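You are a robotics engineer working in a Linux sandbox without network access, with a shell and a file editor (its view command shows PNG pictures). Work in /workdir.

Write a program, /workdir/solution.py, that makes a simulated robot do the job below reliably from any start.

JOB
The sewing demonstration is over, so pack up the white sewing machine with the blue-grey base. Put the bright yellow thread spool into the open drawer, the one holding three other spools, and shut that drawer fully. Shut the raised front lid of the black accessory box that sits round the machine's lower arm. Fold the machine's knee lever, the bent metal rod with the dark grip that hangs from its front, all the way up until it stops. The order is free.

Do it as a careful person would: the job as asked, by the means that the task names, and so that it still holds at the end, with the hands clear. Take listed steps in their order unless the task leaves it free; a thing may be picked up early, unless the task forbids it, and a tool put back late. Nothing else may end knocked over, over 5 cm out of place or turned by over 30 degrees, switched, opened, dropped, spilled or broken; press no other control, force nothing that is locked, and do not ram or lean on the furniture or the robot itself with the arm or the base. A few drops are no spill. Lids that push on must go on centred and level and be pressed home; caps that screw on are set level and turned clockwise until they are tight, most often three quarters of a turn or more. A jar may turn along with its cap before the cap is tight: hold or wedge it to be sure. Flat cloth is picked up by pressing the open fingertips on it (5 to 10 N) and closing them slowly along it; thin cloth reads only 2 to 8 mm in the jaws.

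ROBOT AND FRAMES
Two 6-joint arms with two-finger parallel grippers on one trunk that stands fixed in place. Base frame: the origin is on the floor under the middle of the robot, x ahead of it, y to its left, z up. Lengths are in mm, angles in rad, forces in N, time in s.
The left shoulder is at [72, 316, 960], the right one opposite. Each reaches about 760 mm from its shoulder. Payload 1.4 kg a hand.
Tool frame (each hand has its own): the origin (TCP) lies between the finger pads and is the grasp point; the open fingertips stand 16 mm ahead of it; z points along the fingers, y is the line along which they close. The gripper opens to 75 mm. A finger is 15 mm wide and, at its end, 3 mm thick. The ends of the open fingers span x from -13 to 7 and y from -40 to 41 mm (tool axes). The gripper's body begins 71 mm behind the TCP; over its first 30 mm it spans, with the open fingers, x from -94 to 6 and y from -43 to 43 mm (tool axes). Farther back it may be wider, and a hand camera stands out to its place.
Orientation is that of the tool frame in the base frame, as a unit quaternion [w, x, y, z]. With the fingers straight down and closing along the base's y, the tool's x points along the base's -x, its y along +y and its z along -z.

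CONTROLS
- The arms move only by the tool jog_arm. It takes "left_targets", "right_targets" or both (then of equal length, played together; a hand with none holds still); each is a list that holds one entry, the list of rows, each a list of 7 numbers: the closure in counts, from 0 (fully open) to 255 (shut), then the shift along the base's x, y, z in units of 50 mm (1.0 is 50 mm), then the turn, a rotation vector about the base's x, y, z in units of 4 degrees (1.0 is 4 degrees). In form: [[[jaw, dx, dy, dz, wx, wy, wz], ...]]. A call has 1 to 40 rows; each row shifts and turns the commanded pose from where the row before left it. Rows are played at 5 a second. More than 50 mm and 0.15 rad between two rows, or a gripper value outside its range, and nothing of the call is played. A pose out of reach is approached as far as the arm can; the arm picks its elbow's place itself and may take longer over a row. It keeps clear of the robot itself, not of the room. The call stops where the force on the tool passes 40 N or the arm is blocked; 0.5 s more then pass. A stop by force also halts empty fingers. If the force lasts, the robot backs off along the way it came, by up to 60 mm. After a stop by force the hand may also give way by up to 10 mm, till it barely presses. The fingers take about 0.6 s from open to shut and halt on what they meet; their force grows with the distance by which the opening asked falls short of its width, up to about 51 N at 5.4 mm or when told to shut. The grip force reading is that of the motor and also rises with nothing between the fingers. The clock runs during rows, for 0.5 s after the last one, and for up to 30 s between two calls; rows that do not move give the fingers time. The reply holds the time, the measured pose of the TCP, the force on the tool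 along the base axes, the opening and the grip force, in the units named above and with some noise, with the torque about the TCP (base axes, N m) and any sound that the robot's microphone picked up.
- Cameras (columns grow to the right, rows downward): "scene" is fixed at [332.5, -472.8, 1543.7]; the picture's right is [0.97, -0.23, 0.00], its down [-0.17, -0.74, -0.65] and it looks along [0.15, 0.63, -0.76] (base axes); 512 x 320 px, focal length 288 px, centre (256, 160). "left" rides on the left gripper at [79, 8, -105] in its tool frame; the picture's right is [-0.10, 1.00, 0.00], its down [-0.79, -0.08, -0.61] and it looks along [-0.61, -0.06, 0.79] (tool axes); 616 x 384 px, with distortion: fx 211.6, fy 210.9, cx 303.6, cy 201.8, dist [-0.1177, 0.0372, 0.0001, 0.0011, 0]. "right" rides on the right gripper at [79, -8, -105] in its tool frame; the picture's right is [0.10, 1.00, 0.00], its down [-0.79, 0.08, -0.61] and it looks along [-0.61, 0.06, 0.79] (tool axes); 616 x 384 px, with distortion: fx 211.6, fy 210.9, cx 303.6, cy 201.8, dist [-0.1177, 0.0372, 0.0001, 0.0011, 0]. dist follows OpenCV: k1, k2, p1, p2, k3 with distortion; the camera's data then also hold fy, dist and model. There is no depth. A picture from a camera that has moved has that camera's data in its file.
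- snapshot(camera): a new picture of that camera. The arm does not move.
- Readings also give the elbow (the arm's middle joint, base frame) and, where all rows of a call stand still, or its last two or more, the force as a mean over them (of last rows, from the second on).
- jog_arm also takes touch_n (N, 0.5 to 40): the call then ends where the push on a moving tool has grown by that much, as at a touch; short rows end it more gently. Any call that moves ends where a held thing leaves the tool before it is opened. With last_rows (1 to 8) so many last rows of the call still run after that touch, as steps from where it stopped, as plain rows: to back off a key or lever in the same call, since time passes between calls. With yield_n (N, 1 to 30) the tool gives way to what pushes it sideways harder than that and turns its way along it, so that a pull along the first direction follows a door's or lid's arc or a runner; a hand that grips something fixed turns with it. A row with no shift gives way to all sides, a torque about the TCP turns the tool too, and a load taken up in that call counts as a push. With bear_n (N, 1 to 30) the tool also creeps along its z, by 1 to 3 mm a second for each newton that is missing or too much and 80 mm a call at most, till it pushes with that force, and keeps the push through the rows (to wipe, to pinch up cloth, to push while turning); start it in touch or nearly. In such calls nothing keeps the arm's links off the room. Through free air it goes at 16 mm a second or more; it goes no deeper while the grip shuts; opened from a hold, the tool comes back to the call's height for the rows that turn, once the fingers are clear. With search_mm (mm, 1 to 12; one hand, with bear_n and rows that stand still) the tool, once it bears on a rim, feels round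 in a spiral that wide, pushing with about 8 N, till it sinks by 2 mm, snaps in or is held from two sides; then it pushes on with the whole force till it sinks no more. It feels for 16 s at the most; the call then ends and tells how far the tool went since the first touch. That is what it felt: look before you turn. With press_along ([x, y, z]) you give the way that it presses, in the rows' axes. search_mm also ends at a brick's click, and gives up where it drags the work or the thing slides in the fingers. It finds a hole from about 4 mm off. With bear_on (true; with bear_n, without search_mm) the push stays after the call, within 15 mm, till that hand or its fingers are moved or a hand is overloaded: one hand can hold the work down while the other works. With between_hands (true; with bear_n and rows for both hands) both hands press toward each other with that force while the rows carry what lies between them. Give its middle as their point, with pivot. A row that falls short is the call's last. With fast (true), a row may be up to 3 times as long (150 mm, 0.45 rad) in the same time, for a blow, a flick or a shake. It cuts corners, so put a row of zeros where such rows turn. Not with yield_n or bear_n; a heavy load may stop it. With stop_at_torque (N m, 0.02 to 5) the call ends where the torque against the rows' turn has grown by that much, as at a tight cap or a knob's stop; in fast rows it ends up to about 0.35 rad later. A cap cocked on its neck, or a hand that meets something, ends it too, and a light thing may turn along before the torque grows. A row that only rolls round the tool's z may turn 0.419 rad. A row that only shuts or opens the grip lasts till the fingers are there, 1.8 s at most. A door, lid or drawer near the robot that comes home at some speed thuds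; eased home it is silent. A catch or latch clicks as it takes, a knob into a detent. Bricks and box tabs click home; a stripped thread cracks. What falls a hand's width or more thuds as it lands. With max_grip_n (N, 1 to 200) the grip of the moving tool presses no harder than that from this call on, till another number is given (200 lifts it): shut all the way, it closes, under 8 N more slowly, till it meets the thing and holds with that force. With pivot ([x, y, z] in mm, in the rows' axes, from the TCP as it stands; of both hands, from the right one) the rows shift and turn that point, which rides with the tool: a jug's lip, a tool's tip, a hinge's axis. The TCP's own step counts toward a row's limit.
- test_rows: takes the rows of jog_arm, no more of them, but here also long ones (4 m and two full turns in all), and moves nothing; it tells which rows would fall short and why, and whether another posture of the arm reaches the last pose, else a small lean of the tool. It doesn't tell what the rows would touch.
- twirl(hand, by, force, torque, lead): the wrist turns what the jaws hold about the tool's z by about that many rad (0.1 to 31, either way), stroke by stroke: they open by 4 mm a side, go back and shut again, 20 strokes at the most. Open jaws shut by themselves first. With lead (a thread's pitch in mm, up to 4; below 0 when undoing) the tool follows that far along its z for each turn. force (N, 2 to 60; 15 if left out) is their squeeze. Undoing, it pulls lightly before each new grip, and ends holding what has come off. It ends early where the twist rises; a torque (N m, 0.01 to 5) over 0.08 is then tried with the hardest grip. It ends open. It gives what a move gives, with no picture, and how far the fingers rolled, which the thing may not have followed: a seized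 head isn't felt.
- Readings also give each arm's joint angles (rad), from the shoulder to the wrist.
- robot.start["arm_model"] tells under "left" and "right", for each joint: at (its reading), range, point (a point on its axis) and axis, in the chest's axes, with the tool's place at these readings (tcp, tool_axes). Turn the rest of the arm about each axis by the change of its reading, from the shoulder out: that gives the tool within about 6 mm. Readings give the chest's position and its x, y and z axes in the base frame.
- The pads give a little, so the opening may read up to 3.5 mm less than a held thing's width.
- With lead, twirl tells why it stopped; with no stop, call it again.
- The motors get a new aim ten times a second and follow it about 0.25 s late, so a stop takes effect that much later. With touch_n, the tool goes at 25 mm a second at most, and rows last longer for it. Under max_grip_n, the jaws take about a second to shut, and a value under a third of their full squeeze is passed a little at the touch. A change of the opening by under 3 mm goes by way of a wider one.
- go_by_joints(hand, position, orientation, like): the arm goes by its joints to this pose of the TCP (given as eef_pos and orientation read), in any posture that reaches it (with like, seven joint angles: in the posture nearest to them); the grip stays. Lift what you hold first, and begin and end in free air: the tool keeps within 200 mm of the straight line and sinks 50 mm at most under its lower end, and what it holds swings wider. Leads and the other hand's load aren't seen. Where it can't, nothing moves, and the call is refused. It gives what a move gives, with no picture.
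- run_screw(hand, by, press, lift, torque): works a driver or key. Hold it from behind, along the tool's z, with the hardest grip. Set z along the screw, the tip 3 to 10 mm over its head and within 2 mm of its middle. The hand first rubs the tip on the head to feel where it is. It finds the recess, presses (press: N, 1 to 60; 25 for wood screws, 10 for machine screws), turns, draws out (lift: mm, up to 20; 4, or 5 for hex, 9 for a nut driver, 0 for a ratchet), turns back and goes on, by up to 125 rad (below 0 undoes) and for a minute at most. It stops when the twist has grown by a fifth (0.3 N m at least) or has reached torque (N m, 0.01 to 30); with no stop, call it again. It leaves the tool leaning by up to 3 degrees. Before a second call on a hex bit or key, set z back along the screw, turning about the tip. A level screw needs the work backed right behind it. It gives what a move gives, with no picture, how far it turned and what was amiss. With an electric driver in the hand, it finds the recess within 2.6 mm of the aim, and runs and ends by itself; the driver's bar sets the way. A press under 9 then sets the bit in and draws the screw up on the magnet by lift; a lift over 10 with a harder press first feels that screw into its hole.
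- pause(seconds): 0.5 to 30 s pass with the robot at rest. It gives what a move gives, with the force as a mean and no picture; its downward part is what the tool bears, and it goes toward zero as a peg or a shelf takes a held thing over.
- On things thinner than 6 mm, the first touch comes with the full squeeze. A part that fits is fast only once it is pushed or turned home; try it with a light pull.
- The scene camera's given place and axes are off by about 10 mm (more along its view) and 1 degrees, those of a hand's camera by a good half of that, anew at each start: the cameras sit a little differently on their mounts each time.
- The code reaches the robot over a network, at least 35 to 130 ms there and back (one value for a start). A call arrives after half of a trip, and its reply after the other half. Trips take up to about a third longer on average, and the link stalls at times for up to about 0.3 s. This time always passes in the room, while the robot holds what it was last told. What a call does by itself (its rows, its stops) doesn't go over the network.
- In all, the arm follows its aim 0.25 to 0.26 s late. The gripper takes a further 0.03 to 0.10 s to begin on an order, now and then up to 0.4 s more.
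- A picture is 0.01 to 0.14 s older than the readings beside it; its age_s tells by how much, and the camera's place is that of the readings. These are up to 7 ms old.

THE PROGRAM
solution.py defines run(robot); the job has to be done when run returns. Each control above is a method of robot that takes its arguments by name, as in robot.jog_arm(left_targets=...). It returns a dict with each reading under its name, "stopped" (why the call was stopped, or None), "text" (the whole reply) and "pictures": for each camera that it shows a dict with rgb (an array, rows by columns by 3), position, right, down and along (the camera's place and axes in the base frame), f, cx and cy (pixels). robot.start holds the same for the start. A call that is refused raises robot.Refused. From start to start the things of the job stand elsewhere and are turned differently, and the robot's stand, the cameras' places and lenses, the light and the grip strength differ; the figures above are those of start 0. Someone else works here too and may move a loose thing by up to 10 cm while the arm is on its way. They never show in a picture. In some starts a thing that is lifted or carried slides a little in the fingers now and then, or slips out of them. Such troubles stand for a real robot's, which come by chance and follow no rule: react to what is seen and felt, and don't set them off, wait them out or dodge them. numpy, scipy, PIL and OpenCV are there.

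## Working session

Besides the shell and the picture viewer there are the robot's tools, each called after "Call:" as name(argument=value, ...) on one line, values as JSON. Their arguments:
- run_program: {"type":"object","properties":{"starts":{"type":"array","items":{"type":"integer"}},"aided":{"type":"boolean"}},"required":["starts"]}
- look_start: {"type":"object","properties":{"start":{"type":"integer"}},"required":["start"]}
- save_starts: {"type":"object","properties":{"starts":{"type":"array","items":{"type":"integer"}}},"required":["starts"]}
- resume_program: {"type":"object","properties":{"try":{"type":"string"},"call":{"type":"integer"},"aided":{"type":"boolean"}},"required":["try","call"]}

Start 0 reads:
t: 0.0
left_eef_pos: [189.7, 524.8, 981.6]
left_orientation: [-0.002, -0.003, 1.0, -0.005]
left_wrist_force: [-0.7, 0.6, -0.1]
left_wrist_torque: [0.04, -0.01, 0.01]
left_gripper_width: 75.0
left_grip_force: 0.1
left_joint angles: [-0.916, 0.056, 0.0, 1.763, 1.333, 1.567, -0.911]
left_elbow: [84.0, 329.6, 1225.0]
right_eef_pos: [398.0, -296.6, 884.5]
right_orientation: [0.004, -0.005, 1.0, 0.002]
right_wrist_force: [-0.2, 0.5, 0.2]
right_wrist_torque: [0.02, -0.05, 0.02]
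right_gripper_width: 74.9
right_grip_force: 0.1
right_joint angles: [0.007, 0.466, 0.0, 1.63, 1.04, 1.566, -0.003]
right_elbow: [198.6, -297.1, 1196.9]
chest position: [0.1, -0.0, 960.2]
chest axes: [[1.0, 0.0, 0.0], [0.0, 1.0, 0.0], [0.0, 0.0, 1.0]]
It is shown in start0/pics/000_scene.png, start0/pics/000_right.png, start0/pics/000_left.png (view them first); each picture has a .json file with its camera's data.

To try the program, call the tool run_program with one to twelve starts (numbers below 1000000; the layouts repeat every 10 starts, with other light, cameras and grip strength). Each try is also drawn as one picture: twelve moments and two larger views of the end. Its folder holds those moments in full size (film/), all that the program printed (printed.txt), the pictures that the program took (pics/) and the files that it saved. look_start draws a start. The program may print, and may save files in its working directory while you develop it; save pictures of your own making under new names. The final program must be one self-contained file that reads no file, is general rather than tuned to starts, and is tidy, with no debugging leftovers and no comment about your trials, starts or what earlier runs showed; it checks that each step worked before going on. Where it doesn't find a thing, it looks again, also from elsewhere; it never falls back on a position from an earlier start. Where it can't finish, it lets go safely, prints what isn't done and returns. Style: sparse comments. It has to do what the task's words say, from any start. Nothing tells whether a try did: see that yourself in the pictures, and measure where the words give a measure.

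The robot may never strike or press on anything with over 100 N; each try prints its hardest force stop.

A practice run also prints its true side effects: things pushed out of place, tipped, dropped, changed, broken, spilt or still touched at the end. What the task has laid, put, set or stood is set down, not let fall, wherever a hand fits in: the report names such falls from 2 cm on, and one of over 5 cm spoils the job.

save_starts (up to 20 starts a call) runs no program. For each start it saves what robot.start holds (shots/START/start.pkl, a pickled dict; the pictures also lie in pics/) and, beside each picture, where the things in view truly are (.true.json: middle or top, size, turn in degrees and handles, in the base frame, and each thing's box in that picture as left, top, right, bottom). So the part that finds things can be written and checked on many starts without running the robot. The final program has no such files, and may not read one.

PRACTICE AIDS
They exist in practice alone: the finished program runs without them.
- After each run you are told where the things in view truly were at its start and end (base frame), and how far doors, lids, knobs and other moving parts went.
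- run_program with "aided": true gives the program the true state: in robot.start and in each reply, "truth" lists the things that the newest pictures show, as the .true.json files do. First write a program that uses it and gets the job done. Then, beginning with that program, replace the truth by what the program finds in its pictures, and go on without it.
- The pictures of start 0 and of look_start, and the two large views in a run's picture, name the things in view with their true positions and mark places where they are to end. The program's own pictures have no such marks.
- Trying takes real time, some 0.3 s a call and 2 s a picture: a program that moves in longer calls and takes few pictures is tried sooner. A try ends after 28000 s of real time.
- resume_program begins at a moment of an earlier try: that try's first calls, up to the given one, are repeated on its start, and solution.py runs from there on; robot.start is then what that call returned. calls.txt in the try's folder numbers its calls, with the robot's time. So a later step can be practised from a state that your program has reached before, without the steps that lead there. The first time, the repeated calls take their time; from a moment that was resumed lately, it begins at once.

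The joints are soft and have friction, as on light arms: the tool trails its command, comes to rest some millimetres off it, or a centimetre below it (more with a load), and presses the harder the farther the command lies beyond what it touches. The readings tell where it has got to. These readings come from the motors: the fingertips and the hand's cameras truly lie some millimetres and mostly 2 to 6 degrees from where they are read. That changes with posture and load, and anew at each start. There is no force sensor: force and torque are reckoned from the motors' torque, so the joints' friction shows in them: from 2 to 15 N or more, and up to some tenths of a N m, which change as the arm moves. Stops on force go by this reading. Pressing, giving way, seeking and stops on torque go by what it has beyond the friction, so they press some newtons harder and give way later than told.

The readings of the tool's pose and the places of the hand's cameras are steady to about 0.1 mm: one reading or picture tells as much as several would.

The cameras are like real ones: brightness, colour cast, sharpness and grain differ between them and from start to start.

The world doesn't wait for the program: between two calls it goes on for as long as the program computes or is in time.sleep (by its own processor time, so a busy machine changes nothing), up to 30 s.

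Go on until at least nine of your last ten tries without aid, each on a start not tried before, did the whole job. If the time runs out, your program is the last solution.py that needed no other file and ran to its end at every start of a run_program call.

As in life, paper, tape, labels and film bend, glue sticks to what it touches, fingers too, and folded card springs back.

```bash
cd /workdir; ls -laR . | head -50; cat start0/pics/*.json; nproc; free -g; python3 -c "import cv2, scipy, numpy; print(cv2.__version__, scipy.__version__, numpy.__version__)"; pip list 2>/dev/null
```

```text
.:
total 16
drwxr-xr-x  4 agent agent 4096 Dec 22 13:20 .
drwxr-xr-x 22 root  root  4096 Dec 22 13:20 ..
drwxr-xr-x  2 agent agent 4096 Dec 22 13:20 pics
drwxr-xr-x  3 agent agent 4096 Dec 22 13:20 start0

./pics:
total 8
drwxr-xr-x 2 agent agent 4096 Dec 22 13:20 .
drwxr-xr-x 4 agent agent 4096 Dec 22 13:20 ..

./start0:
total 12
drwxr-xr-x 3 agent agent 4096 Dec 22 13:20 .
drwxr-xr-x 4 agent agent 4096 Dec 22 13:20 ..
drwxr-xr-x 2 agent agent 4096 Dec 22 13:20 pics

./start0/pics:
total 948
drwxr-xr-x 2 agent agent   4096 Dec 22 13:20 .
drwxr-xr-x 3 agent agent   4096 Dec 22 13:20 ..
-rw-r--r-- 1 agent agent    274 Jan  1  1970 000_left.json
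-rw-r--r-- 1 agent agent 329809 Jan  1  1970 000_left.png
-rw-r--r-- 1 agent agent    271 Jan  1  1970 000_right.json
-rw-r--r-- 1 agent agent 312269 Jan  1  1970 000_right.png
-rw-r--r-- 1 agent agent    196 Jan  1  1970 000_scene.json
-rw-r--r-- 1 agent agent 302075 Jan  1  1970 000_scene.png
{"position": [111.5, 533.2, 1085.8], "right": [0.0931, 0.9956, -0.0113], "down": [0.7904, -0.067, 0.6089], "along": [0.6054, -0.0656, -0.7932], "f": 211.6, "cx": 303.6, "cy": 201.8, "fy": 210.9, "dist": [-0.1177, 0.0372, 0.0001, 0.0011, 0], "model": "radial", "age_s": 0.04}{"position": [318.4, -306.2, 989.0], "right": [-0.108, 0.9941, 0.0039], "down": [0.7826, 0.0825, 0.617], "along": [0.613, 0.0697, -0.7869], "f": 211.6, "cx": 303.6, "cy": 201.8, "fy": 210.9, "dist": [-0.1177, 0.0372, 0.0001, 0.0011, 0], "model": "radial", "age_s": 0.046}{"position": [332.5, -472.8, 1543.7], "right": [0.9739, -0.2271, 0.0], "down": [-0.1733, -0.7431, -0.6464], "along": [0.1468, 0.6295, -0.763], "f": 287.8, "cx": 256.0, "cy": 160.0, "age_s": 0.051}2
               total        used        free      shared  buff/cache   available
Mem:               3           0           3           0           0           3
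Swap:              0           0           0
4.12.0 1.16.1 2.3.5
```

View /workdir/start0/pics/000_scene.png

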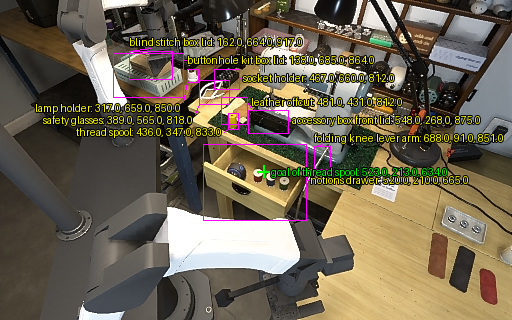

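View /workdir/start0/pics/000_right.png

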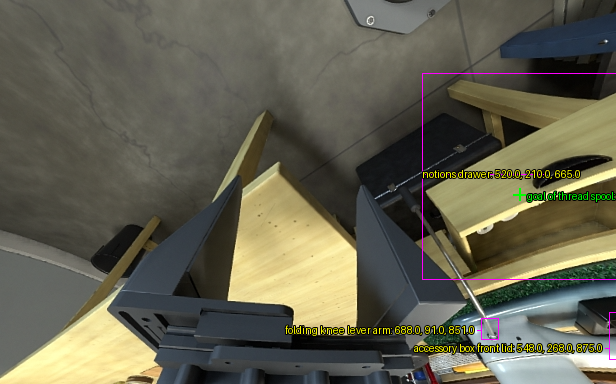

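View /workdir/start0/pics/000_left.png

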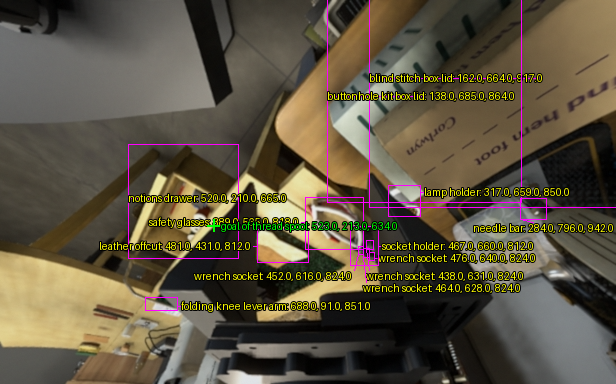

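Call:
save_starts(starts=[0,1,2,3,4,5,6,7,8,9,10,11,12,13,14,15,16,17,18,19])

```text
shots/0: start.pkl, pics/000_scene.true.json, pics/000_right.true.json, pics/000_left.true.json
shots/1: start.pkl, pics/000_scene.true.json, pics/000_right.true.json, pics/000_left.true.json
shots/2: start.pkl, pics/000_scene.true.json, pics/000_right.true.json, pics/000_left.true.json
shots/3: start.pkl, pics/000_scene.true.json, pics/000_right.true.json, pics/000_left.true.json
shots/4: start.pkl, pics/000_scene.true.json, pics/000_right.true.json, pics/000_left.true.json
shots/5: start.pkl, pics/000_scene.true.json, pics/000_right.true.json, pics/000_left.true.json
shots/6: start.pkl, pics/000_scene.true.json, pics/000_right.true.json, pics/000_left.true.json
shots/7: start.pkl, pics/000_scene.true.json, pics/000_right.true.json, pics/000_left.true.json
shots/8: start.pkl, pics/000_scene.true.json, pics/000_right.true.json, pics/000_left.true.json
shots/9: start.pkl, pics/000_scene.true.json, pics/000_right.true.json, pics/000_left.true.json
shots/10: start.pkl, pics/000_scene.true.json, pics/000_right.true.json, pics/000_left.true.json
shots/11: start.pkl, pics/000_scene.true.json, pics/000_right.true.json, pics/000_left.true.json
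shots/12: start.pkl, pics/000_scene.true.json, pics/000_right.true.json, pics/000_left.true.json
shots/13: start.pkl, pics/000_scene.true.json, pics/000_right.true.json, pics/000_left.true.json
shots/14: start.pkl, pics/000_scene.true.json, pics/000_right.true.json, pics/000_left.true.json
shots/15: start.pkl, pics/000_scene.true.json, pics/000_right.true.json, pics/000_left.true.json
shots/16: start.pkl, pics/000_scene.true.json, pics/000_right.true.json, pics/000_left.true.json
shots/17: start.pkl, pics/000_scene.true.json, pics/000_right.true.json, pics/000_left.true.json
shots/18: start.pkl, pics/000_scene.true.json, pics/000_right.true.json, pics/000_left.true.json
shots/19: start.pkl, pics/000_scene.true.json, pics/000_right.true.json, pics/000_left.true.json
```

```bash
cd /workdir; ls shots/0 shots/0/pics; cat shots/0/pics/000_scene.true.json; echo; python3 -c "
import pickle
s=pickle.load(open('shots/0/start.pkl','rb'))
for k,v in s.items():
    if k=='pictures':
        for c,p in v.items(): print(c,{a:(b if a!='rgb' else b.shape) for a,b in p.items()})
    else: print(k,repr(v))
"
```

```text
shots/0:
pics
start.pkl

shots/0/pics:
000_left.json
000_left.png
000_left.true.json
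000_right.json
000_right.png
000_right.true.json
000_scene.json
000_scene.png
000_scene.true.json
{"time_s": 0.0, "things": [{"name": "thread spool", "centre": [436.0, 347.0, 833.0], "size": [35.0, 35.0, 50.0], "yaw": 179.0, "tilt": 0, "foot_top_z": [808.0, 858.0], "box": [228, 113, 238, 129]}, {"name": "notions drawer", "top": [523.0, 213.0, 634.0], "size": [280.0, 220.0], "yaw": -45.0}, {"name": "notions drawer", "centre": [520.0, 210.0, 665.0], "handles": [[405.0, 95.0, 733.0]], "moves": "slides", "axis": [-0.71, -0.71, 0.0], "now": 150.0, "shut_open": [0.0, 270.0], "box": [203, 144, 306, 220]}, {"name": "accessory box front lid", "centre": [548.0, 268.0, 875.0], "handles": [[492.0, 323.0, 883.0]], "moves": "turns", "axis": [0.71, -0.71, 0.01], "pivot": [554.0, 273.0, 858.0], "now": 100.0, "shut_open": [0.0, 100.0], "box": [248, 110, 288, 133]}, {"name": "folding knee lever arm", "centre": [688.0, 91.0, 851.0], "handles": [[656.0, 59.0, 851.0]], "moves": "turns", "axis": [-0.71, 0.71, 0.0], "pivot": [718.0, 121.0, 851.0], "now": -0.0, "shut_open": [0.0, 80.0], "box": [314, 146, 330, 169]}, {"name": "blind stitch box lid", "centre": [162.0, 664.0, 917.0], "size": [140.0, 90.0, 38.0], "yaw": -45.0, "tilt": 0, "foot_top_z": [898.0, 936.0], "box": [129, 51, 172, 79]}, {"name": "buttonhole kit box lid", "centre": [138.0, 685.0, 864.0], "size": [250.0, 135.0, 58.0], "yaw": -45.0, "tilt": 0, "foot_top_z": [835.0, 893.0], "box": [113, 53, 183, 97]}, {"name": "lamp holder", "centre": [317.0, 659.0, 850.0], "size": [48.0, 47.0, 40.0], "yaw": -45.0, "tilt": 0, "foot_top_z": [830.0, 870.0], "box": [187, 69, 198, 82]}, {"name": "safety glasses", "centre": [389.0, 565.0, 818.0], "size": [145.0, 83.0, 40.0], "yaw": -142.0, "tilt": 2, "foot_top_z": [795.0, 840.0], "box": [199, 80, 229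, 104]}, {"name": "needle bar", "centre": [284.0, 796.0, 942.0], "moves": "slides", "axis": [0.0, 0.0, -1.0], "now": 0.1, "shut_open": [-2.0, 27.0]}, {"name": "wrench socket", "centre": [438.0, 631.0, 824.0], "size": [9.0, 9.0, 21.0], "yaw": -45.0, "tilt": 0, "foot_top_z": [814.0, 835.0]}, {"name": "wrench socket", "centre": [452.0, 616.0, 824.0], "size": [9.0, 9.0, 21.0], "yaw": -45.0, "tilt": 0, "foot_top_z": [814.0, 835.0]}, {"name": "leather offcut", "centre": [481.0, 431.0, 812.0], "size": [118.0, 132.0, 3.0], "yaw": -45.0, "tilt": 0, "foot_top_z": [811.0, 814.0], "box": [221, 97, 247, 124]}, {"name": "wrench socket", "centre": [464.0, 628.0, 824.0], "size": [10.0, 10.0, 21.0], "yaw": -45.0, "tilt": 0, "foot_top_z": [814.0, 835.0]}, {"name": "wrench socket", "centre": [476.0, 640.0, 824.0], "size": [10.0, 10.0, 21.0], "yaw": -45.0, "tilt": 0, "foot_top_z": [814.0, 835.0]}, {"name": "socket holder", "centre": [467.0, 660.0, 812.0], "size": [64.0, 103.0, 28.0], "yaw": -45.0, "tilt": 0, "foot_top_z": [798.0, 826.0], "box": [214, 69, 239, 89]}]}
stopped None
text 't: 0.0\nleft_eef_pos: [189.7, 524.8, 981.6]\nleft_orientation: [-0.002, -0.003, 1.0, -0.005]\nleft_wrist_force: [-0.7, 0.6, -0.1]\nleft_wrist_torque: [0.04, -0.01, 0.01]\nleft_gripper_width: 75.0\nleft_grip_force: 0.1\nleft_joint angles: [-0.916, 0.056, 0.0, 1.763, 1.333, 1.567, -0.911]\nleft_elbow: [84.0, 329.6, 1225.0]\nright_eef_pos: [398.0, -296.6, 884.5]\nright_orientation: [0.004, -0.005, 1.0, 0.002]\nright_wrist_force: [-0.2, 0.5, 0.2]\nright_wrist_torque: [0.02, -0.05, 0.02]\nright_gripper_width: 74.9\nright_grip_force: 0.1\nright_joint angles: [0.007, 0.466, 0.0, 1.63, 1.04, 1.566, -0.003]\nright_elbow: [198.6, -297.1, 1196.9]\nchest position: [0.1, -0.0, 960.2]\nchest axes: [[1.0, 0.0, 0.0], [0.0, 1.0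, 0.0], [0.0, 0.0, 1.0]]'
t 0.0
left_eef_pos [189.7, 524.8, 981.6]
left_orientation [-0.002, -0.003, 1.0, -0.005]
left_wrist_force [-0.7, 0.6, -0.1]
left_wrist_torque [0.04, -0.01, 0.01]
left_gripper_width 75.0
left_grip_force 0.1
left_joint angles [-0.916, 0.056, 0.0, 1.763, 1.333, 1.567, -0.911]
left_elbow [84.0, 329.6, 1225.0]
right_eef_pos [398.0, -296.6, 884.5]
right_orientation [0.004, -0.005, 1.0, 0.002]
right_wrist_force [-0.2, 0.5, 0.2]
right_wrist_torque [0.02, -0.05, 0.02]
right_gripper_width 74.9
right_grip_force 0.1
right_joint angles [0.007, 0.466, 0.0, 1.63, 1.04, 1.566, -0.003]
right_elbow [198.6, -297.1, 1196.9]
chest position [0.1, -0.0, 960.2]
chest axes [[1.0, 0.0, 0.0], [0.0, 1.0, 0.0], [0.0, 0.0, 1.0]]
scene {'position': array([ 332.5, -472.8, 1543.7]), 'right': array([ 0.9739, -0.2271,  0.    ]), 'down': array([-0.1733, -0.7431, -0.6464]), 'along': array([ 0.1468,  0.6295, -0.763 ]), 'f': 287.8, 'cx': 256.0, 'cy': 160.0, 'age_s': 0.051, 'rgb': (320, 512, 3)}
right {'position': array([ 318.4, -306.2,  989. ]), 'right': array([-0.108 ,  0.9941,  0.0039]), 'down': array([0.7826, 0.0825, 0.617 ]), 'along': array([ 0.613 ,  0.0697, -0.7869]), 'f': 211.6, 'cx': 303.6, 'cy': 201.8, 'fy': 210.9, 'dist': array([-1.177e-01,  3.720e-02,  1.000e-04,  1.100e-03,  0.000e+00]), 'model': 'radial', 'age_s': 0.046, 'rgb': (384, 616, 3)}
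left {'position': array([ 111.5,  533.2, 1085.8]), 'right': array([ 0.0931,  0.9956, -0.0113]), 'down': array([ 0.7904, -0.067 ,  0.6089]), 'along': array([ 0.6054, -0.0656, -0.7932]), 'f': 211.6, 'cx': 303.6, 'cy': 201.8, 'fy': 210.9, 'dist': array([-1.177e-01,  3.720e-02,  1.000e-04,  1.100e-03,  0.000e+00]), 'model': 'radial', 'age_s': 0.04, 'rgb': (384, 616, 3)}
arm_model {'left': {'at': [-0.9156, 0.05585, 0.0, 1.76331, 1.33343, 1.56765, -0.91071], 'range': [[-2.58309, 3.01942], [-1.53589, 2.05949], [0.0, 0.0], [0.03491, 3.05433], [-1.53589, 1.53589], [0.03491, 3.10669], [-2.05949, 2.05949]], 'point': [[60.0, 300.0, -40.9], [72.2, 315.8, 0.0], [72.2, 315.8, 0.0], [81.2, 327.5, 263.6], [234.8, 527.5, 261.6], [258.4, 558.2, 187.1], [234.2, 526.5, 152.3]], 'axis': [[0.0, 0.0, -1.0], [-0.793, 0.6093, 0.0], [0.0, 0.0, 0.0], [-0.793, 0.6093, 0.0], [-0.793, 0.6093, 0.0], [0.6092, 0.7929, -0.0109], [0.0042, 0.0105, 0.9999]], 'slides': [False, False, False, False, False, False, False], 'tcp': [189.6, 524.9, 21.5], 'tool_axes': [[-1.0, -0.0049, 0.0042], [-0.005, 0.9999, -0.0105], [-0.0042, -0.0105, -0.9999]]}, 'right': {'at': [0.00698, 0.46513, 0.0, 1.62979, 1.04004, 1.56539, -0.00384], 'range': [[-2.58309, 3.01942], [-1.53589, 2.05949], [0.0, 0.0], [0.03491, 3.05433], [-1.53589, 1.53589], [0.03491, 3.10669], [-2.05949, 2.05949]], 'point': [[60.0, -300.0, -40.9], [80.0, -299.8, 0.0], [80.0, -299.8, 0.0], [198.4, -299.0, 235.9], [440.6, -297.3, 165.3], [480.5, -297.1, 91.5], [441.3, -297.2, 56.0]], 'axis': [[0.0, 0.0, 1.0], [-0.0069, 1.0, 0.0], [0.0, 0.0, 0.0], [-0.0069, 1.0, 0.0], [-0.0069, 1.0, 0.0], [-1.0, -0.0069, -0.0065], [0.0065, 0.0055, -1.0]], 'slides': [False, False, False, False, False, False, False], 'tcp': [398.1, -296.9, -75.3], 'tool_axes': [[-0.9999, -0.0108, -0.0066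], [-0.0108, 0.9999, 0.0054], [0.0065, 0.0055, -1.0]]}}
```

```bash
cd /workdir; mkdir -p v; python3 -c "
import pickle,cv2,numpy as np
ims=[]
for i in range(10):
    s=pickle.load(open(f'shots/{i}/start.pkl','rb'))
    im=s['pictures']['scene']['rgb'][:,:,::-1].copy()
    cv2.putText(im,str(i),(5,20),0,0.7,(0,255,255),2)
    ims.append(im)
ims+= [ims[0]*0]*2
cv2.imwrite('v/a.png',np.vstack([np.hstack(ims[i*3:i*3+3]) for i in range(4)]))
s=pickle.load(open(f'shots/0/start.pkl','rb'))
im=s['pictures']['scene']['rgb'][:,:,::-1].copy()
cv2.imwrite('v/b.png',cv2.resize(im[40:260,170:420],None,fx=5,fy=5,interpolation=cv2.INTER_CUBIC))
"
```

```text
(no output)
```

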